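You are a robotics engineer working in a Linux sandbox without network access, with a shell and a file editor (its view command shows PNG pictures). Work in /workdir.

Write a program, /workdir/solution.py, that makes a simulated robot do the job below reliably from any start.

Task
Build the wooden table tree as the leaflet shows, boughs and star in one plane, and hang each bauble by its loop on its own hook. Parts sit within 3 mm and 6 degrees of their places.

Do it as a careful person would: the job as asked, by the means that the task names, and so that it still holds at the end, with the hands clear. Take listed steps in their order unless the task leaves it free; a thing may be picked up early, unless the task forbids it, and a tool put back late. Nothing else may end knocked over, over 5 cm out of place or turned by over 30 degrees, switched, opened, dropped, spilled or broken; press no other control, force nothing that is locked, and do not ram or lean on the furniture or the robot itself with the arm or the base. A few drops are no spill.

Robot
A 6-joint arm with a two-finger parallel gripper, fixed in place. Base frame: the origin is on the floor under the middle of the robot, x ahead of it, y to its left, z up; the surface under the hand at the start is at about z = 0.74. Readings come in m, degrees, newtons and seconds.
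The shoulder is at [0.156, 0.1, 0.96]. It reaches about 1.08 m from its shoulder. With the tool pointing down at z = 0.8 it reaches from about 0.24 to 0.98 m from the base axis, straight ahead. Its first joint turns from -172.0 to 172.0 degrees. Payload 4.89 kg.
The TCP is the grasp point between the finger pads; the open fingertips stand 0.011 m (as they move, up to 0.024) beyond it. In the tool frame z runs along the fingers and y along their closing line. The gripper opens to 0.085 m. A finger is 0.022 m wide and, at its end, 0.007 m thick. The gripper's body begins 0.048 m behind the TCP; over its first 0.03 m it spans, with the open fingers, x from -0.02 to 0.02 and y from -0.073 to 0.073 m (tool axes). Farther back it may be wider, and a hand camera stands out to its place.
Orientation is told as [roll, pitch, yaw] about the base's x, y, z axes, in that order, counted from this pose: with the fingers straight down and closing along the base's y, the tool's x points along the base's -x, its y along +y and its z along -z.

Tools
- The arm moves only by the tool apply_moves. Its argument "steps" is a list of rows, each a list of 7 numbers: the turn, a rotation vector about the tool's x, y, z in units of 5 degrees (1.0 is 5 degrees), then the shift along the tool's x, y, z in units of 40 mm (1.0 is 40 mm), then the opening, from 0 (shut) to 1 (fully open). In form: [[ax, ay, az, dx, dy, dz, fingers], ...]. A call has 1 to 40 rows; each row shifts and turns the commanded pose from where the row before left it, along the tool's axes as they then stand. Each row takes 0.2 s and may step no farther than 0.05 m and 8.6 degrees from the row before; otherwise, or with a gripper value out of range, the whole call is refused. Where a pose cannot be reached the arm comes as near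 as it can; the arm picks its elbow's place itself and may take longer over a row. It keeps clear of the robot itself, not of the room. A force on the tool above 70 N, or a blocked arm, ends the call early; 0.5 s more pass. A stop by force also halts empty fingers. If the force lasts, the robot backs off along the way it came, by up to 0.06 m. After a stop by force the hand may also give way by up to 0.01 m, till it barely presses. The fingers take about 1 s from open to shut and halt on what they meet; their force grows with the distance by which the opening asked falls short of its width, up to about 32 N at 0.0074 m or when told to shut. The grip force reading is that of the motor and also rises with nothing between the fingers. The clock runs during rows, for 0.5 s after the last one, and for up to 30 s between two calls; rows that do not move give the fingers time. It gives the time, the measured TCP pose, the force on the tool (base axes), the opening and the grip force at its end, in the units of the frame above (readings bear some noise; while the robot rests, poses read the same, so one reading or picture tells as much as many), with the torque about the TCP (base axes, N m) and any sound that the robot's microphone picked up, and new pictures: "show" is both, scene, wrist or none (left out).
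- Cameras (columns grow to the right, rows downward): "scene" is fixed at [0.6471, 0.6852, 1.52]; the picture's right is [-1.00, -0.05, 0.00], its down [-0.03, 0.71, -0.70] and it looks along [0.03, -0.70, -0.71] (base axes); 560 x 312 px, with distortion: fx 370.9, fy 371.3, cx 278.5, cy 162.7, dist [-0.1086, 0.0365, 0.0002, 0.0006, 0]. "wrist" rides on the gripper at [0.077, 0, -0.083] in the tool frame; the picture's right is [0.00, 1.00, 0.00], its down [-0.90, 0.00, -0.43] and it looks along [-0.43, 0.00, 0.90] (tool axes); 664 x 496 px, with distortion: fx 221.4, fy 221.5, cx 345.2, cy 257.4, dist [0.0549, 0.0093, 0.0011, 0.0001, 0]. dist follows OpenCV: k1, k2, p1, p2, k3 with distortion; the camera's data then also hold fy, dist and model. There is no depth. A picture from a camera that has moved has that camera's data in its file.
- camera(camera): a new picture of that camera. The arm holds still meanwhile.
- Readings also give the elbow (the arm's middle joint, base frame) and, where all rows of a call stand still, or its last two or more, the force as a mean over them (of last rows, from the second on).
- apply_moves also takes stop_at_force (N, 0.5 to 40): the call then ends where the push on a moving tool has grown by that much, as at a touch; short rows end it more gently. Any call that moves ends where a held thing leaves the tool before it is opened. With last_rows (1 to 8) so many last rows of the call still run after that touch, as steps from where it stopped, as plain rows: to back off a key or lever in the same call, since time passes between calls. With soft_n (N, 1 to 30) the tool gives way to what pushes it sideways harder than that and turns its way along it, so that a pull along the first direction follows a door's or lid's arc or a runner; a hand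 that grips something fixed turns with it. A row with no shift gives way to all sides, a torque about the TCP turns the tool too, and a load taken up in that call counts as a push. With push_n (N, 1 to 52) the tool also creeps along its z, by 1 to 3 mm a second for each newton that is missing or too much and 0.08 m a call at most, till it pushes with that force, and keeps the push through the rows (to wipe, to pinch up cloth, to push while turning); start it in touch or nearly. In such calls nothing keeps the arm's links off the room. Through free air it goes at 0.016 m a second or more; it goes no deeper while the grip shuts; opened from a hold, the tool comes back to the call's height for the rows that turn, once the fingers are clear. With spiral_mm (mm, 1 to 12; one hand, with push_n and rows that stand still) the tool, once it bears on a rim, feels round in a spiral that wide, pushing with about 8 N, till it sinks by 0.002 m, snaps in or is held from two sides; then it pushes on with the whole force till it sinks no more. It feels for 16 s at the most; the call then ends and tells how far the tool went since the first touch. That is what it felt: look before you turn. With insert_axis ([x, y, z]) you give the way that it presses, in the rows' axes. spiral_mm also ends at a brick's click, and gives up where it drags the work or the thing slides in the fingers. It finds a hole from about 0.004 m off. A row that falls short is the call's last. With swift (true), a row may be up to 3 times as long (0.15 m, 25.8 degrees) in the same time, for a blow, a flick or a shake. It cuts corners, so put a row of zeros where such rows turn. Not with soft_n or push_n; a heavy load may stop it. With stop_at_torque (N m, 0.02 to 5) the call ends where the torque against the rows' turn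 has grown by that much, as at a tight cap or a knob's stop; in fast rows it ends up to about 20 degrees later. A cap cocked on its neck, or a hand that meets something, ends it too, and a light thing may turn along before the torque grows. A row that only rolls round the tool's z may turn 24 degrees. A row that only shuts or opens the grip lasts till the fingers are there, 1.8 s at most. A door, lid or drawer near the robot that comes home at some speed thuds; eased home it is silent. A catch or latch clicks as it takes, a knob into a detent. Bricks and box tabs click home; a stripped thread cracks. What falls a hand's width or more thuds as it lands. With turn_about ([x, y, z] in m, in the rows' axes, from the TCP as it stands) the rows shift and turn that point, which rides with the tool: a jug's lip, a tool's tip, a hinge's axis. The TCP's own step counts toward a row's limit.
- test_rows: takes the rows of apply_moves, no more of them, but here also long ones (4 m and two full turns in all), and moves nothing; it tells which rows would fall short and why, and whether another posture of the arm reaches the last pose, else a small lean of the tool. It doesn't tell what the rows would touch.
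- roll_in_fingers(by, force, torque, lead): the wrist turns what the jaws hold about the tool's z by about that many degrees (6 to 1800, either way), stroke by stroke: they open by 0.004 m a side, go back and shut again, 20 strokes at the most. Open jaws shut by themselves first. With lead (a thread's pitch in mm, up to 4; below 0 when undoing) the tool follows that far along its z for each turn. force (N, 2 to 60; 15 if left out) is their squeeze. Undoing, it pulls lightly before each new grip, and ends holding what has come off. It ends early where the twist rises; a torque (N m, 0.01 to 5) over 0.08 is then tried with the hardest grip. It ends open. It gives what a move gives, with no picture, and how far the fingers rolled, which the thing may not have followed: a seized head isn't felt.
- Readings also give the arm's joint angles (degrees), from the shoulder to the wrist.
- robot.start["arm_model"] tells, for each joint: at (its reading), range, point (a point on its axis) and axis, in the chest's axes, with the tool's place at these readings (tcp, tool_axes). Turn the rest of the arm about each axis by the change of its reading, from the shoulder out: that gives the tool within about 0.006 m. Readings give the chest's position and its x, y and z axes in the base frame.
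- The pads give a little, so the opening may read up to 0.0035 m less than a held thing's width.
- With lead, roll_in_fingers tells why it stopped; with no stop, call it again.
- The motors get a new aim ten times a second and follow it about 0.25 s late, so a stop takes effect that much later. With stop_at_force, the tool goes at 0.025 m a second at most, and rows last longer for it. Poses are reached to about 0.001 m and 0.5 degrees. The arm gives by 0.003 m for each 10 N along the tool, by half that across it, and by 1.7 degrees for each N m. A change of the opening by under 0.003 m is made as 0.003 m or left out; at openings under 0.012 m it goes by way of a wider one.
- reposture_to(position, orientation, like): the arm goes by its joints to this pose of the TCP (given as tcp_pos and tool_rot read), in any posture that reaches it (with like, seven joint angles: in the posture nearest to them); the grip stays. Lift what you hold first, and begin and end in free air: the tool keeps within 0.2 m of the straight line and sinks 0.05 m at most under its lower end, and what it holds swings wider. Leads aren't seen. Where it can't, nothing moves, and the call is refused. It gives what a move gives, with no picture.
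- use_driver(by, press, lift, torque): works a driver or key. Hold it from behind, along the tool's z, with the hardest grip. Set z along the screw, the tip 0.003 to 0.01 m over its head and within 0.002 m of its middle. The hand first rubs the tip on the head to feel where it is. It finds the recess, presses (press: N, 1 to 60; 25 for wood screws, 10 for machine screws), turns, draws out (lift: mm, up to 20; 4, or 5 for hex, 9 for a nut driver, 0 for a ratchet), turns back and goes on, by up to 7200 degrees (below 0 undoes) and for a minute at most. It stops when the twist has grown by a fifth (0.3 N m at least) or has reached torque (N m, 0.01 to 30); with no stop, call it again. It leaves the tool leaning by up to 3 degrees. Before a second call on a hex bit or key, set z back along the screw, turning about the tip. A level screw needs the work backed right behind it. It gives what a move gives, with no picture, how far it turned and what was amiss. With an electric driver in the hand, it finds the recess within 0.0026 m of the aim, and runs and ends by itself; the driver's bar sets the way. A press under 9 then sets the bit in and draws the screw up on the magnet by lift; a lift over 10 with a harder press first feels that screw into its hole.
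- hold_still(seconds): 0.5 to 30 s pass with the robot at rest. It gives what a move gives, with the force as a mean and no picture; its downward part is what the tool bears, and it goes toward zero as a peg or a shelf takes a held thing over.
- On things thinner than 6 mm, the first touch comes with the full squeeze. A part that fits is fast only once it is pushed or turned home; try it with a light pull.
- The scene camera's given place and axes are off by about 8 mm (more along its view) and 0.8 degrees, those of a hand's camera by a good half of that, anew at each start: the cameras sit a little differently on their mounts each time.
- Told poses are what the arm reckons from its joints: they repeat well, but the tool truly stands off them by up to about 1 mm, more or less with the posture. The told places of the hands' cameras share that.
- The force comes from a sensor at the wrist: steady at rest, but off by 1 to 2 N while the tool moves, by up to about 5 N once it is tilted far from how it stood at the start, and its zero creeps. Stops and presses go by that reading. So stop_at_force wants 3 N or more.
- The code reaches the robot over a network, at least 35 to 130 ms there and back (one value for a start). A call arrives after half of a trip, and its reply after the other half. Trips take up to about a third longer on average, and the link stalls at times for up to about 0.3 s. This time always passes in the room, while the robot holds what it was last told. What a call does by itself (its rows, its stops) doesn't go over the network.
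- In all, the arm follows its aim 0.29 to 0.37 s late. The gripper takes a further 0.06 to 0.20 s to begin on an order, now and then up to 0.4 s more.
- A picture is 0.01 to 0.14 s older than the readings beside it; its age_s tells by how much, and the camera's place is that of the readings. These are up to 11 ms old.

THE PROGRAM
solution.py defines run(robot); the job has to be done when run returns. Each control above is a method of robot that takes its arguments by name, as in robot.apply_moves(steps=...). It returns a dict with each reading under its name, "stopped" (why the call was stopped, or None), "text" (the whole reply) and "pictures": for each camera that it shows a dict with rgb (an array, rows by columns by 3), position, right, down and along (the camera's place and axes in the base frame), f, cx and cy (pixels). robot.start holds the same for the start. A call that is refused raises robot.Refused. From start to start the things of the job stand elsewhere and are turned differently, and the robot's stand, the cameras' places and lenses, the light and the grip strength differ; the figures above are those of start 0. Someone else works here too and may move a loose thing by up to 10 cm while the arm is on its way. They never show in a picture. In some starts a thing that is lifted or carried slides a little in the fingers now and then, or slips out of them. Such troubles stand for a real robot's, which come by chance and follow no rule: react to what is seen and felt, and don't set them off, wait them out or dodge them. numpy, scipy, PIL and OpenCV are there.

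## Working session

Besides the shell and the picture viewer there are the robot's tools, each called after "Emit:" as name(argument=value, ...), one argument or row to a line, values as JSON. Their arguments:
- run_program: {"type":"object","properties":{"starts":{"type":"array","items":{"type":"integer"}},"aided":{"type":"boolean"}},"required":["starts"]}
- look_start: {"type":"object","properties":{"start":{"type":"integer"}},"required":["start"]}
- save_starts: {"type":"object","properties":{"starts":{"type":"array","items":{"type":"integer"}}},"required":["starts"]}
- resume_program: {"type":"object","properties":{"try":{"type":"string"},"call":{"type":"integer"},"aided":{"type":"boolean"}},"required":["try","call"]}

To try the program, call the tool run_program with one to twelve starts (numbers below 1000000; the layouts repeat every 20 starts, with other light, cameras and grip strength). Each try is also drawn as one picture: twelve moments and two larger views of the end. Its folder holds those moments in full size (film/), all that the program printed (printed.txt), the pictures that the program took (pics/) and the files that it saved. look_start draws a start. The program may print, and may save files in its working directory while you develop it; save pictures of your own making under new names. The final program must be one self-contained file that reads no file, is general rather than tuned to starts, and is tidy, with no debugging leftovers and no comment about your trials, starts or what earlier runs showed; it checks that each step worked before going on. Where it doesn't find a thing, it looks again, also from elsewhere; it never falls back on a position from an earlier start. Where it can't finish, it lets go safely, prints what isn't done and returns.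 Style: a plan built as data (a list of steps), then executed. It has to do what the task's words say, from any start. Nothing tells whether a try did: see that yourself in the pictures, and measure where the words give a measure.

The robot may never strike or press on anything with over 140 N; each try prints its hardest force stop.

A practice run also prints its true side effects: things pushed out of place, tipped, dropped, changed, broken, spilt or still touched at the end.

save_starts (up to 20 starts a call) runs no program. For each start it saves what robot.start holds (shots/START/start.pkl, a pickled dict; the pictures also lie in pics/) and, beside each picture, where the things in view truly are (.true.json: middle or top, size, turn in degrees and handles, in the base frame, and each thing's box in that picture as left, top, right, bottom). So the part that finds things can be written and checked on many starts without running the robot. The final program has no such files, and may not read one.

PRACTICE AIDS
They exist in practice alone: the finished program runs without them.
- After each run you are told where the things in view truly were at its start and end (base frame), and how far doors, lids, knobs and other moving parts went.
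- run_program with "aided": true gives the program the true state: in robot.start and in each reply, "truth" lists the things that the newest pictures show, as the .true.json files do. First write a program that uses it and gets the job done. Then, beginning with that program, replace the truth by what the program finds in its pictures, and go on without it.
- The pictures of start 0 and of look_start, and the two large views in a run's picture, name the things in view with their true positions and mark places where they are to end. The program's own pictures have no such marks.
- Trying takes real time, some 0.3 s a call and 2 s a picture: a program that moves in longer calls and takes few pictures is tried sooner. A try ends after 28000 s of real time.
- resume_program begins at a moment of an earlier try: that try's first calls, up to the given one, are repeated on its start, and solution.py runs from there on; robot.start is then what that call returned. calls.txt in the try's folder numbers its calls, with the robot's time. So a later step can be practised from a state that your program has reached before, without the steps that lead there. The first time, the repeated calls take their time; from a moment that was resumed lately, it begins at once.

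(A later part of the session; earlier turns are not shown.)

```bash
cd /workdir; wc -l src/*.py; cmp solution.py backup/v8.py && echo same; cat src/g_plan.py
```

```text
  103 src/a_geometry.py
  201 src/b_shapes.py
  228 src/c_vision.py
   46 src/d_calibration.py
  160 src/d_finding.py
  166 src/e_room.py
   67 src/f_arm.py
  256 src/g_plan.py
  214 src/h_bench.py
  405 src/i_job.py
 1846 total
same


# ---------------------------------------------------------------- the plan

BOUGH_HALVES = {"long bough": 112, "medium bough": 80, "short bough": 48}
BAUBLE_BOUGHS = {"red": "long bough", "silver": "medium bough", "blue": "short bough"}
BAUBLE_RESTS = tuple((tilt * Y, spin) for tilt in range(12, 111, 14) for spin in (0, 45, 90, 135))
HANGING = HOOK[1][1] * MM + 1.9 * MM - LOOP_RADIUS - LOOP_HEIGHT  # a hung ball's height over its bough's underside

KINDS = {
    "foot": Kind(FOOT, "dark", (FOOT_HEIGHT,), (0.018, 0.018), (0, 45), 90, merit=1.5),
    "trunk": Kind(TRUNK, "brown", (0.035, 0.055, 0.085, 0.115, 0.145), (0.014, 0.014), (0, 30, 60), 90, 0.016, 1.05,
                  slack=(4, 4, 0, 0.7, 0.7, 5), middle=0.13, fallen_patch=(0.26, 0.014), rests=((92 * Y, 0),)),
    "star": Kind(STAR, "gold", (0.04, 0.05), (0.04, 0.014), (0, -25, 25), 180, 0.014, 1.25,
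                 slack=(5, 5, 0.4, 0.5, 0.5, 6), middle=0.04, fallen_patch=(0.034, 0.034),
                 rests=((90 * X, 0), (0 * X, 0))),
    **{name: Kind(bough_shape(half, hole), "green", (0.017,), (2 * half * MM, BOUGH_WIDTH), width=BOUGH_WIDTH,
                  middle=0.017, fallen_patch=(2 * half * MM, BOUGH_WIDTH),
                  rests=((0 * X, 0), (90 * X, 0), (180 * X, 0)))
       for (name, half), hole in zip(BOUGH_HALVES.items(), (16.8, 12.8, 8.8))},
    **{f"{colour} bauble {number}": Kind(BAUBLE, colour, (0.0,), (0.022, 0.022), (0, 60, 120), 180, 0.028, 1.0,
                                         slack=(4, 4, 0.7, 4, 4, 2), fallen_patch=(0.022, 0.022), rests=BAUBLE_RESTS)
       for colour in BAUBLE_BOUGHS for number in (1, 2)},
}


@dataclasses.dataclass(frozen=True)
class Step:
    """Bring a part to a place in the frame of what takes it: "seat" it, "hang" it or "lay" it back."""
    action: str
    part: str
    onto: str
    place: tuple
    top: float = 0.0  # the height in that frame above which it is free
    mouth: float = 0.0  # the height from which on it is a close fit
    yaw: float = 0.0
    ground: tuple = ()  # the corners of the ground that the job's things take up, in that frame


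PLAN = [
    Step("seat", "trunk", "foot", (0, 0, FOOT_FLOOR), FOOT_HEIGHT, FOOT_HEIGHT),
    Step("seat", "long bough", "trunk", (0, 0, 82 * MM), TRUNK_HEIGHT, 146 * MM),
    Step("seat", "medium bough", "trunk", (0, 0, 146 * MM), TRUNK_HEIGHT, 210 * MM),
    Step("seat", "short bough", "trunk", (0, 0, 210 * MM), TRUNK_HEIGHT, TRUNK_HEIGHT),
    Step("seat", "star", "trunk", (0, 0, 210 * MM + BOUGH_HEIGHT), TRUNK_HEIGHT, TRUNK_HEIGHT),
] + [
    Step("hang", f"{colour} bauble {number}", bough, (side * (BOUGH_HALVES[bough] + HOOK[1][0]) * MM, 0, HANGING))
    for colour, bough in BAUBLE_BOUGHS.items() for number, side in ((1, 1), (2, -1))
]


# ---------------------------------------------------------------- how to hold a part and bring it to its place

PADS = 12 * MM * Z  # the middle of the finger pads in the tool frame
PAD_HALF = 11 * MM
CAMERA = np.array([77, 0, -83]) * MM
FALLEN = 20  # a part that tilts by more than this does not stand
ROLLS = (0, -10, 10, -18, 18)  # by how much the hand may lean across a bough that it takes
TWISTS = (0, -3, 3, -5, 5, -10, 10, -20, 20, -32, 32)  # by how much a bauble's loop may end askew on its hook
BATCH = 64  # how many poses are checked at a time


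@dataclasses.dataclass(frozen=True)
class Grip:
    """A way to hold a part: the tool's pose in the part's frame, and the width between the fingers."""
    cost: float
    tool: np.ndarray
    width: float


def pinching(point, yaw, lean, depth, width):
    """The tool pose that has a point well between the pads, and the fingertips no more than a depth below it."""
    inset = depth / (abs(math.sin(math.radians(lean))) + math.cos(math.radians(lean)))
    return tool_pose(point, yaw, lean) @ pose((np.sign(lean) * (inset - PAD_HALF), 0, inset - finger_reach(width)))


def standing_grips(kind):
    """(cost, tool pose in the part's frame) with the fingers closing along the part's y."""
    if kind.shape is TRUNK:
        return [((lean - 48) / 15, tool_pose((0, 0, 0.115), 0, lean)) for lean in (48, 56, 64)]
    if kind.shape is STAR:
        return [(abs(lean - 25) / 20, tool_pose((0, 0, 0.056), 0, lean)) for lean in (0, 12, 25, 37, 48)]
    ways = []
    for lean, back, roll in itertools.product(range(10, 56, 5), np.arange(0, 0.3 * kind.patch[0], 0.008), ROLLS):
        tips = pose((-back, 0, (2.5 + 0.5 * abs(roll)) * MM + PAD_HALF * math.sin(math.radians(lean))), roll * X)
        tool = tips @ tool_pose((0, 0, 0), 0, lean) @ pose(-finger_reach(kind.width) * Z)
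        crowding = max(0.05 - norm(kind.shape.points - carry(tool, CAMERA)).min(), 0) / 0.02
        ways.append((abs(lean - 28) / 25 + (back / 0.04) ** 2 + abs(roll) / 5 + crowding, tool))
    return ways


def fallen_grips(kind, T):
    """(cost, tool pose, width) for a wooden part that has fallen over.

    Trunk and star are taken so that the hand can stand them up. A bough is taken high, to be tipped back.
    """
    if kind.shape is TRUNK or kind.shape is STAR:
        height, depth, width = (0.115, 6 * MM, kind.width) if kind.shape is TRUNK else (STAR_ARMS, 5 * MM, STAR_SPAN)
        return [(abs(lean + 38) / 15, pinching(carry(T, height * Z), azimuth(T[:3, 2]), lean, depth, width), width)
                for lean in range(-46, -13, 8)]
    width, height = (BOUGH_HEIGHT, BOUGH_WIDTH) if tilt_of(T) < 135 else (BOUGH_WIDTH, BOUGH_HEIGHT)
    top = carry(T, kind.middle * Z) + height / 2 * Z
    ways = []
    for yaw, lean, roll in itertools.product((yaw_of(T), yaw_of(T) + 180), range(-45, 46, 15), ROLLS):
        tool = pinching((0, 0, 0), yaw, lean, (8 + 0.2 * abs(roll)) * MM, width)
        ways.append((abs(lean) / 15 + abs(roll) / 5, pose(top, roll * heading(yaw)) @ tool, width))
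    return ways


def bauble_grips(kind, T):
    """(cost, tool pose, width); best is a hand that leans ahead under the loop, and looks through it."""
    ways, standing = [], tilt_of(T) < 60
    ideals = [T @ tool_pose((0, 0, 0), yaw, 28) for yaw in (0, 180)]
    for yaw, lean in itertools.product(range(0, 360, 10), range(10, 56, 5) if standing else range(-50, 51, 10)):
        tool = pinching(T[:3, 3], yaw_of(T) + yaw, lean, BALL_RADIUS - BALL_SUNK - 1.5 * MM, kind.width)
        askew = max(abs(T[:3, 2] @ tool[:3, 1]) - 0.45, 0)  # a finger may then brush the loop
        ways.append((min(apart(tool, ideal)[1] for ideal in ideals) / 15 + 50 * askew, tool, kind.width))
    return ways


def grips(kind, T):
    """The ways to take a part that is at a pose."""
    if kind.shape is BAUBLE:
        ways = bauble_grips(kind, T)
    elif tilt_of(T) > FALLEN:
        ways = fallen_grips(kind, T)
    else:
        ways = [(cost, T @ pose(turn=yaw * Z) @ tool, kind.width)
                for cost, tool in standing_grips(kind) for yaw in range(0, 360, kind.period)]
    return [Grip(cost + awkwardness(tool), inverse(T) @ tool, width) for cost, tool, width in ways]


def awkwardness(tools):
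    """A small cost that favours a hand which faces away from the robot."""
    return 0.05 * (1 + np.sum(unit(tools[..., :2, 0]) * unit(tools[..., :2, 3] - SHOULDER[:2]), -1))


def squared(kind, held):
    """A part's pose in the tool frame once the fingers have pressed it straight between them."""
    if kind.shape is not BAUBLE:
        across = held[:3, np.abs(held[1, :3]).argmax()]
        held = pose(PADS, np.degrees(np.cross(across, np.sign(across[1]) * Y))) @ pose(-PADS) @ held
    return shifted(held, -carry(held, kind.middle * Z)[1] * Y)


def tippings(step):
    """(cost, pose) in which to put a bough down, so that it stands, falls upright or falls from its top onto its side.

    Only the ground between the job's things is known to be free for the bough's ends and for the leaning hand.
    """
    kind, edges = KINDS[step.part], ConvexHull(step.ground).equations
    asides = np.arange(-4, 5) * (0.03 if step.onto == "table" else 0.004)
    moves = list(itertools.product(asides, asides, range(0, 360, 15)))
    places = upright(step.place, step.yaw) @ np.array([upright((x, y, 0), yaw) for x, y, yaw in moves])
    shifts, turns = norm(np.array(moves)[:, :2]), np.abs(wrap(np.array(moves)[:, 2], 180))
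    changes = shifts / 0.1 + turns / 90 if step.onto == "table" else 1 + shifts / 0.03
    ways = []
    for roll in (0, -32, 32, -135, 135):
        ends = [(-kind.patch[0] / 2, 0, 0, 1), (kind.patch[0] / 2, 0, 0, 1), (0, np.sign(roll) * 0.12, 0, 1)]
        strays = np.max(edges @ places[:, [0, 1, 3]] @ np.transpose(ends), (1, 2), initial=0)
        costs = (roll / 30) ** 2 + changes + (strays / 0.02) ** 2
        ways += zip(costs[strays < 0.08], places[strays < 0.08] @ resting(kind.shape, pose(turn=roll * X), 5 * MM))
    return ways


@functools.cache
def attitudes(step):
    """The ways a part may come to its place, cheapest first: costs, and poses in the frame of what takes it."""
    kind, home = KINDS[step.part], upright(step.place, step.yaw)
    if step.action == "hang":
        ways = []
        for side, twist, pitch, roll in itertools.product((0, 180), TWISTS, range(-20, 21, 10), range(-32, 33, 8)):
            yaw = twist + 0.045 * roll * pitch  # a bauble that is let go aslant both ways turns as it swings down
            about_loop = pose(LOOP_HEIGHT * Z, (side + yaw) * Z) @ pose(turn=roll * X) @ pose(turn=pitch * Y)
            cost = abs(twist) / 2.5 + (yaw / 15) ** 2 + (pitch / 14) ** 2 + (roll / 18) ** 2
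            ways.append((cost, home @ about_loop @ pose(-LOOP_HEIGHT * Z)))
    elif step.action == "lay" and kind.shape is BAUBLE:
        ways = [(abs(wrap(yaw, 180)) / 45 + tilt / 8 + lift / 3,
                 home @ pose(lift * MM * Z, tilt * heading(axis)) @ pose(turn=yaw * Z))
                for yaw in range(0, 360, 15) for lift in (2, 6) for tilt in (0, 12, 24, 36, 55, 75, 100)
                for axis in range(0, 360, 45 if tilt else 360)]
    elif step.action == "lay" and step.part in BOUGH_HALVES:
        ways = tippings(step)
    else:
        ways = [(0.0, home @ pose(turn=yaw * Z)) for yaw in range(0, 360, kind.period)]
    return tuple(np.array(column) for column in zip(*sorted(ways, key=lambda way: way[0])))


def lead_in(step, attitude):
    """The part's poses from in front of its place into it, in the frame of what takes it."""
    if step.action != "hang":
        return [shifted(attitude, (step.top + 0.03 - step.place[2]) * Z), attitude]
    out = np.sign(step.place[0]) * X
    run, rise = (np.array(HOOK[2]) - HOOK[1]) * MM
    at_tip = shifted(attitude, run * out + (rise + LOOP_RADIUS - 1.9 * MM) * Z)
    threaded = shifted(attitude, -2 * MM * out + (LOOP_RADIUS - 1.4 * MM) * Z)
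    return [shifted(at_tip, 0.02 * out + 2 * MM * Z), at_tip, threaded, shifted(attitude, -2 * MM * out + 1.5 * MM * Z)]


def hover(grasp, kind):
    """Where the open hand waits before it closes in on a part."""
    return backed_off(grasp) if kind.shape is TRUNK or grasp[2, 0] > 0.05 else shifted(grasp, 0.05 * Z)


def opening_for(kind, width):
    return width + (0.014 if kind.shape is BAUBLE else 0.02)


def release_for(step, width):
    return width + 0.005 if step.action == "lay" else opening_for(KINDS[step.part], width)


def best_way(step, things, holds):
    """The cheapest (cost, grip, attitude) that is clear from the pick-up to the retreat, or None.

    things maps names to (shape, pose); if the part is not among them, it is in the hand already.
    """
    kind, frame, in_hand = KINDS[step.part], things[step.onto][1], step.part not in things
    room = Room([thing for name, thing in things.items() if name != step.part], 0.4 if in_hand else 1.0)
    beside = Room([thing for name, thing in things.items() if name not in (step.part, step.onto)])
    costs, arrivals = attitudes(step)
    tools = np.array([hold.tool if in_hand else inverse(squared(kind, inverse(hold.tool))) for hold in holds])
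    ends = frame @ arrivals @ tools[:, None]

    @functools.cache
    def can_take(j):
        grasp = things[step.part][1] @ holds[j].tool
        return (room.gaps(path(hover(grasp, kind), grasp), opening_for(kind, holds[j].width)).min() > MM / 2
                and room.gaps(path(grasp, shifted(grasp, 0.05 * Z)), holds[j].width).min() > MM / 2)

    @functools.cache
    def can_end(j, batch):
        poses = ends[j, batch * BATCH:][:BATCH]
        clear = (poses[:, 2, 2] < 0) & (room.leeway(poses) > MM)
        if clear.any():
            clear[clear] = room.gaps(poses[clear], holds[j].width) > MM
        return clear

    def can_bring(j, k, pivot=0):
        tool, width = tools[j] @ pose(PADS, pivot * Y) @ pose(-PADS), holds[j].width
        way = path(*[frame @ T @ tool for T in lead_in(step, arrivals[k])])
        return (room.gaps(path(way[-1], backed_off(way[-1])), release_for(step, width)).min() > MM
                and room.gaps(way, width).min() > MM
                and beside.gaps(pose(3 * MM * Z) @ way, width, (kind.shape, inverse(tool))).min() > MM)

    totals = np.array([hold.cost for hold in holds])[:, None] + costs + awkwardness(ends)
    best = None
    for j, k in zip(*np.unravel_index(np.argsort(totals, None), totals.shape)):
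        if best and totals[j, k] > best[0]:
            break
        if (in_hand or can_take(j)) and can_end(j, k // BATCH)[k % BATCH] and can_bring(j, k):
            # it counts against a grip if it would not do after the part has swung a little in the fingers
            tight = step.action == "seat" and not in_hand and not (can_bring(j, k, -9) and can_bring(j, k, 9))
            if not best or totals[j, k] + tight < best[0]:
                best = totals[j, k] + tight, holds[j], arrivals[k]
    return best
```

```bash
cd /workdir; cat src/i_job.py
```

```text
# ---------------------------------------------------------------- the job

LOOSE = (5, 5, 2, 6, 6, 10)  # the slack of a part that has fallen or is new in its place
SLIDES = (np.arange(-8, 8.1, 4 / 3), 0, np.arange(-22, 8.1), 0, np.arange(-24, 24.1, 1.2), 0)
PECKS = [0.9 * MM * math.sqrt(i) * heading(137.5 * i) for i in range(12)]
WIGGLE = ((1, 0, 3), (0, 1, -3), (-1, 0, 3), (0, -1, -3), (0, 0, 0))  # mm along x and y, degrees about z
PUSH = 5.0  # newtons
ROUNDS = 8  # how often a step may be taken up


class Job(Bench):
    """Carries out the plan's steps."""

    def __init__(self, robot):
        super().__init__(robot)
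        self.width = 0.0  # of the load, between the fingers
        self.last_seen = {}  # the places of the parts that are lost
        self.misses = []  # the tool poses at which the fingers have failed to get hold of a part
        self.ways_back = []  # steps that lay each part back where it stood, or a bough on top of the trunk's holder

    def prepare(self):
        self.survey()
        spread = joined(self.others()).points
        corners = spread[ConvexHull(spread[:, :2]).vertices]
        places = [(part, self.carriers[part], self.where(part)) for part in (step.part for step in PLAN)]
        places += [(part, "holder", self.where("holder") @ pose(HOLDER_HEIGHT * Z)) for part in BOUGH_HALVES]
        for part, onto, T in places:
            back = inverse(self.where(onto))
            x, y, z = carry(back, T[:3, 3])
            ground = tuple(map(tuple, carry(back, corners)[:, :2]))
            self.ways_back.append(Step("lay", part, onto, (x, y, z), z + 0.03, yaw=yaw_of(back @ T), ground=ground))

    def choose_plane(self):
        """Of the two planes that the square trunk allows, takes the one in which the rest is easier."""
        def cost(turn):
            things, total = dict(self.things), 0.0
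            things["trunk"] = (TRUNK, self.where("trunk") @ pose(turn=turn * Z))
            for step in PLAN[1:]:
                way = best_way(step, things, grips(KINDS[step.part], things[step.part][1]))
                total += 100 if way is None else way[0] ** 2
                things[step.part] = (KINDS[step.part].shape, things[step.onto][1] @ pose(step.place))
            return total
        self.put("trunk", self.where("trunk") @ pose(turn=min((0, 90), key=cost) * Z))

    # ------------------------------------------------------------ how things stand

    def pose_of(self, part):
        return self.where(part) if part in self.things else self.arm.pose @ self.load[1]

    def way(self, step):
        if self.load:
            return best_way(step, self.things, [Grip(0.0, inverse(self.load[1]), self.width)])
        T = self.where(step.part)

        def weighed(hold):
            failures = sum(is_near(T @ hold.tool, miss, 0.015, 18) for miss in self.misses)
            return Grip(hold.cost + 2 * failures, hold.tool, hold.width)
        return best_way(step, self.things, [weighed(hold) for hold in grips(KINDS[step.part], T)])

    def way_back(self, part):
        steps = [step for step in self.ways_back if step.part == part]
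        return min(steps, key=lambda step: (self.way(step) or [math.inf])[0])

    def home(self, step):
        """The part's pose in its place; of those that look alike, the one that it is nearest to."""
        homes = [self.where(step.onto) @ upright(step.place, step.yaw + yaw)
                 for yaw in range(0, 360, KINDS[step.part].period)]
        return min(homes, key=lambda T: apart(T, self.pose_of(step.part))[1])

    def is_threaded(self, step):
        T = self.pose_of(step.part)
        x, y, z = carry(inverse(self.where(step.onto)), T[:3, 3])
        return step.action == "seat" and math.hypot(x, y) < 6 * MM and z < step.top and tilt_of(T) < FALLEN

    def is_done(self, step):
        """A seated part can only be centred or else well off, so it is the height that tells."""
        if not {step.part, step.onto} <= set(self.things):
            return False
        T, home = self.where(step.part), self.home(step)
        if step.action == "hang":
            return is_near(T, home, 8 * MM, 180)
        return is_near(T, home, 7 * MM, 6) and abs(T[2, 3] - home[2, 3]) < 3.5 * MM

    def is_holding(self):
        self.arm.move(rest=3)
        return self.arm.gap > self.width - 3 * MM

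    def lose(self, part):
        self.last_seen[part] = self.pose_of(part)[:3, 3]
        self.things.pop(part, None)

    def seek(self, step):
        """Looks for a lost part, first in its place or holder if it was lost there; tells whether it was found."""
        kind, lost_at = KINDS[step.part], self.last_seen[step.part]
        for move in [step] + [back for back in self.ways_back if back.part == step.part and kind.shape is not BAUBLE]:
            home = self.where(move.onto) @ upright(move.place, move.yaw)
            if norm(home[:2, 3] - lost_at[:2]) < 0.05:
                self.note(step.part, home, move.onto)
                views = self.views_round(carry(home, kind.middle * Z), 0.1 + kind.middle)
                del self.things[step.part]
                views = self.screened(views)
                turned, asides = [home @ pose(turn=yaw * Z) for yaw in range(-75, 91, 15)], np.arange(-18, 19, 3)
                heights = np.arange(0, max(move.top - move.place[2], 0) / MM + 5, 2)
                starts = [T for spans in ((0, 0, heights), (asides, asides, 0))
                          for T in scan(kind.shape, turned, views, (*spans, 0, 0, (-5, 0, 5)))]
                found = best_fit(kind.shape, starts, views, (3, 3, 2, 4, 4, 5))
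                if is_seen(kind.shape, found):
                    self.note(step.part, found.pose, move.onto)
                    return True
        searched = []
        for place in [lost_at] + [carry(self.where(move.onto), move.place) for move in (PLAN[0], *self.ways_back)]:
            if all(norm(place[:2] - other[:2]) > 0.15 for other in searched):
                searched.append(place)
                if self.find_fallen(step.part, place):
                    return True
        return False

    def check_load(self, name, *views):
        """Measures how the part sits in the fingers, where it may have slid."""
        shape, held = self.load
        if self.arm.gap < self.width - 3 * MM:
            raise Trouble(f"the {name} has slipped")
        views = [view.behind(*self.others()).from_tool() for view in views]
        slack = {BAUBLE: (1, 1.5, 2, 6, 1.5, 4), TRUNK: (2, 2, 0.7, 2, 0.7, 2)}.get(shape, (0.5, 2, 0.4, 2, 0.5, 2))
        plumb = 0 if shape is BAUBLE else azimuth(self.arm.pose[2, [2, 0]])
        about = pose(carry(held, 0 * Z if shape is TRUNK else KINDS[name].middle * Z), plumb * Y)

        def merit(found):
            """Wooden parts mostly slide down and baubles along the fingers; they may swing as they go."""
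            slide = inverse(about) @ found.pose @ inverse(held) @ about
            swing = {TRUNK: 22, BAUBLE: 50}.get(shape, 100)
            return found.support - (slide[0, 3] / 0.01) ** 2 - (norm(turn_of(slide)) / swing) ** 2

        found = fit(shape, held, views, slack)
        if found.support < 0.9:
            if shape is BAUBLE:
                starts = [held] + scan(BALL, [held], views, (0, 0, np.arange(-18, 8.1), 0, 0, 0), about, 4)
                ball = best_fit(BALL, starts, views, (0.7, 1, 2, 0, 0, 0), (3, 2, 2), about).pose
                starts = [ball @ pose(turn=roll * X) for roll in (0, -7, 7, -14, 14)]
                slid = best_fit(shape, starts, views, slack, (4, 3, 2, 2), merit=merit)
            else:
                starts = scan(shape, [held], views, SLIDES, about, 16)
                slid = best_fit(shape, starts, views, (1.5, 2, 3, 2, 3, 2), (4, 3, 2, 2), about, merit=merit)
            found = slid if merit(slid) > merit(found) + 0.1 else found
        if found.support < SEEN - 0.18:
            raise Trouble(f"the {name} does not sit in the fingers as it should")
        self.load = (shape, found.pose)

    # ------------------------------------------------------------ picking up and letting go

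    def take(self, step):
        name, kind, arm = step.part, KINDS[step.part], self.arm
        slack = LOOSE if name in self.last_seen else kind.slack
        turns = (0, 20, -20, 40, -40) if kind.shape is TRUNK else (0,)
        for _ in range(5):
            way, before = self.way(step), self.where(name)
            if way is None:
                raise Trouble(f"the {name} cannot be reached")
            grasp, width = before @ way[1].tool, way[1].width
            arm.opening = opening_for(kind, width)
            views = self.glances(hover(grasp, kind), 0.045, 0.0)
            if not self.measure(name, views, slack, turns):
                if name in self.last_seen or not self.follow(name) or self.where(name) is before:
                    self.lose(name)
                    raise Trouble(f"the {name} is not where it was")
            elif is_near(before, self.where(name), 0.01, 12):
                change, pads = self.where(name) @ inverse(before), carry(grasp, PADS)
                grasp = upright(carry(change, pads), turn_of(change)[2]) @ pose(-pads) @ grasp
                if self.close_on(name, grasp, width, views, slack):
                    if not self.is_threaded(step):
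                        arm.go(shifted(arm.pose, 0.05 * Z), stride=0.01)
                    return
        raise Trouble(f"the {name} would not be picked up")

    def close_on(self, name, grasp, width, views, slack):
        """Goes in on a part and grips it if it is still there; tells whether the fingers hold it."""
        kind, arm, T = KINDS[name], self.arm, self.where(name)
        if (arm.feel(hover(grasp, kind), grasp, stride=0.005, rest=2, show="wrist")
                and fit(kind.shape, T, self.screened([arm.view], name), slack, (2, 2)).support > SEEN - 0.2):
            self.measure(name, views + [arm.view], slack)
            held = inverse(arm.pose) @ self.where(name)
            arm.fingers(0.0)
            if abs(arm.gap - width + MM) < 3.5 * MM:
                cocked = arm.gap > width + 0.4 * MM
                self.load, self.width = (kind.shape, held if cocked else squared(kind, held)), width
                del self.things[name]
                return True
            arm.fingers(opening_for(kind, width))
        self.misses.append(grasp)
        arm.move(hover(grasp, kind), stride=0.01)
        return False

    def let_go(self, step):
        """Opens the fingers, backs off and looks where the part has stayed."""
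        arm = self.arm
        self.note(step.part, self.pose_of(step.part), step.onto)
        self.load = None
        arm.fingers(release_for(step, self.width))
        views, slack = [arm.look(backed_off(arm.pose), stride=0.012)], (3, 3, 2, 8, 8, 15)
        if step.action == "hang":
            self.put(step.part, self.home(step))
        elif step.action == "seat":
            T = self.where(step.part)
            views = self.views_round(carry(T, KINDS[step.part].middle * Z), 0.14, facing(T, 90, 45, 135), 2)
            slack = (3, 3, 2, 1, 1, 3)
            self.measure(step.onto, views, (3, 3, 0, 0.5, 0.5, 0))
        if step.action == "lay" or not self.measure(step.part, views, slack):
            self.lose(step.part)
        elif step.action == "seat" and self.is_done(step):
            self.put(step.part, shifted(self.where(step.part), (self.home(step) - self.where(step.part))[2, 3] * Z))

    # ------------------------------------------------------------ bringing a part to its place

    def line_up(self, step):
        """Brings the load near the way into its place and measures both; gives the load's poses along that way."""
        looked_from = None
        for _ in range(5):
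            way = self.way(step)
            if way is None:
                raise Trouble(f"the {step.part} cannot be brought to its place")
            stages = [self.where(step.onto) @ stage for stage in lead_in(step, way[2])]
            front = stages[0] @ inverse(self.load[1])
            if looked_from is not None and is_near(front, looked_from, 0.025, 30):
                return stages
            way_in = (*step.place[:2], step.top)
            views = self.glances(front, 0.0) if step.action == "lay" else self.peeks(front, step.onto, way_in)
            self.check_load(step.part, *views)
            looked_from = front
            if step.action != "lay" and not self.measure_onto(step.onto, views):
                if not self.follow(step.onto):
                    raise Trouble(f"the {step.onto} is not where it was")
                looked_from = front if step.action == "hang" else None
        raise Trouble(f"the {step.onto} would not stay in its place")

    def measure_onto(self, name, views):
        if name == "trunk":
            return self.measure(name, views, (3, 3, 0.6, 1, 1, 1), height=0.03)
        if name != "foot":
            return self.measure(name, views, (3, 3, 0.7, 1.5, 2, 2))
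        if not self.measure(name, views, (4, 4, 0, 0, 0, 3), (0, 15, -15)):
            return False
        self.put(name, fit(FOOT_HOLE, self.where(name), self.screened(views, name), (1, 1, 0, 0, 0, 3), (3, 2, 2)).pose)
        return True

    def off(self, T):
        """Where the load is, seen from a pose."""
        return (inverse(T) @ self.arm.pose @ self.load[1])[:3, 3]

    def aim(self, T):
        """Brings the load to a pose; the arm moves in small jumps, so it may take a second go."""
        for _ in range(2):
            self.arm.go(T @ inverse(self.load[1]), stride=0.01, rest=1)
            if np.abs(self.off(T)[:2]).max() < 0.5 * MM:
                break

    def slide(self, T, height, stride, force=TOUCH):
        """Moves the load along a pose's z till it touches or has this height there; gives the height reached."""
        self.arm.feel(shifted(self.arm.pose, (height - self.off(T)[2]) * T[:3, 2]), stride=stride, force=force)
        return self.off(T)[2]

    def wiggle(self, home):
        """Presses lightly and works the load about, which frees it where it has jammed."""
        now, grip = home @ pose(self.off(home)), inverse(self.load[1])
        self.arm.go(*[now @ pose((x * MM, y * MM, -2 * MM), turn * Z) @ grip for x, y, turn in WIGGLE])

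    def enter(self, step, home):
        """Feels for the mouth of the close fit and works the load into it; failing that, takes it off again."""
        mouth = step.mouth - step.place[2]
        for i, peck in enumerate(PECKS):
            if self.off(home)[2] < mouth - 5 * MM:
                break
            if i % 4 == 0:
                self.slide(home, mouth + 8 * MM, 0.005)
                self.check_load(step.part, self.arm.look(self.arm.pose))
                if self.off(home)[2] > mouth + 14 * MM:
                    break
            self.aim(home @ pose(peck + (mouth + 3 * MM) * Z))
            if self.slide(home, mouth - 8 * MM, 0.0012, PUSH) > mouth - 5 * MM:
                self.wiggle(home)
                self.slide(home, mouth - 8 * MM, 0.0012, PUSH)
        if self.off(home)[2] > mouth - 5 * MM:
            self.aim(home @ pose((self.off(home)[2] + 3 * MM) * Z))
            self.slide(home, step.top + 0.03 - step.place[2], 0.005)
            raise Trouble(f"the {step.part} does not go in")

    def seat(self, step):
        if not self.is_threaded(step):
            self.arm.go(self.line_up(step)[0] @ inverse(self.load[1]), stride=0.02)
        home = self.home(step)
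        self.enter(step, home)
        for force in (PUSH, PUSH, 1.5 * PUSH, 2 * PUSH, 3 * PUSH):
            if self.off(home)[2] < 6 * MM or self.slide(home, 4 * MM, 0.004, force) < 6 * MM:
                self.slide(home, -4 * MM, 0.0012, force + PUSH / 2)
            self.check_load(step.part, self.arm.look(self.arm.pose))
            if self.off(home)[2] < 3 * MM:
                break
            self.wiggle(home)

    def hang(self, step):
        arm, stages = self.arm, self.line_up(step)
        tool = [stage @ inverse(self.load[1]) for stage in stages]

        def check_loop(stage):
            self.check_load(step.part, arm.view)
            if norm(carry(self.pose_of(step.part), LOOP_HEIGHT * Z) - carry(stage, LOOP_HEIGHT * Z)) > 4 * MM:
                raise Trouble(f"the {step.part}'s loop is off the line of its hook")

        arm.look(*(self.way_to(tool[0]) or tool[:1]), stride=0.02)
        check_loop(stages[0])
        tool = [stage @ inverse(self.load[1]) for stage in stages]
        try:
            if not arm.feel(*tool[:3], stride=0.004, rest=2, show="wrist"):
                raise Trouble(f"the {step.part} has met something on the way to its hook")
            check_loop(stages[2])
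        except Trouble:
            if self.is_holding():
                arm.move(*[T for T in tool[1::-1] if apart(T, tool[2])[0] > apart(arm.pose, tool[2])[0]], stride=0.004)
            raise
        arm.feel(stages[3] @ inverse(self.load[1]), stride=0.002)

    def lay(self, step):
        above, down = (stage @ inverse(self.load[1]) for stage in self.line_up(step))
        self.arm.go(above, stride=0.02)
        if self.arm.feel(shifted(down, 3 * MM * Z), stride=0.003):
            self.arm.feel(shifted(down, -8 * MM * Z), stride=0.001)

    # ------------------------------------------------------------ seeing a step through

    def perform(self, step):
        if not self.load:
            self.take(step)
        getattr(self, step.action)(step)
        self.let_go(step)

    def carry_out(self, step):
        """Works at a step till it is done; tells whether it is.

        A part that lies or is held so that it cannot go to its place is first laid back where it came from.
        """
        for _ in range(ROUNDS):
            try:
                if not (self.load or step.part in self.things or self.seek(step)):
                    print(f"The {step.part} is nowhere to be seen.")
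                    return False
                if self.is_done(step):
                    return True
                self.perform(step if self.is_threaded(step) or self.way(step) else self.way_back(step.part))
            except Trouble as trouble:
                print(f"Setback: {trouble}.")
                if self.load and not self.is_holding():
                    self.set_down(step.part)
        if self.load and not self.is_threaded(step):
            with contextlib.suppress(Trouble):
                self.perform(self.way_back(step.part))
        if self.load:
            self.set_down(step.part)
        return self.is_done(step)

    def set_down(self, part):
        """Lowers whatever is still between the fingers onto what is under it, and lets go."""
        arm = self.arm
        if arm.gap > 3 * MM:
            arm.move(shifted(arm.pose, (TABLE - arm.pose[2, 3]) * Z), stride=0.004, stop_at_force=TOUCH)
        self.lose(part)
        self.load = None
        arm.fingers(opening_for(KINDS[part], self.width))
        if self.is_clear(backed_off(arm.pose)):
            arm.move(backed_off(arm.pose), stride=0.012)

    def fallen_since(self, steps):
        """Looks the tree over, and gives up for lost the baubles of these steps that do not show on their hooks."""
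        T = self.where("long bough")
        views = self.views_round(carry(T, 0.06 * Z), 0.2, facing(T, 50, 130, 90))
        gone = [step for step in steps if not self.measure(step.part, views, (3, 3, 2, 5, 5, 15))]
        if gone:
            self.follow("foot")
        for step in gone:
            self.lose(step.part)
        return gone

    def work_through(self, plan, done):
        """Carries out the plan and adds its steps to a set as they are done; all builds on the seated parts."""
        for step in plan:
            if self.carry_out(step):
                done.add(step)
            elif step.action == "seat":
                return
            if step.part == "trunk":
                self.choose_plane()
        gone = self.fallen_since([step for step in plan if step.action == "hang" and step in done])
        done.difference_update(gone)
        done.update(filter(self.carry_out, gone))


def run(robot):
    job, done = Job(robot), set()
    try:
        job.prepare()
        job.work_through(PLAN, done)
    except Trouble as trouble:
        print(f"Stopped: {trouble}.")
    left = [step.part for step in PLAN if step not in done]
    print("Not done: " + ", ".join(left) if left else "The tree is built and its baubles hang.")
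```

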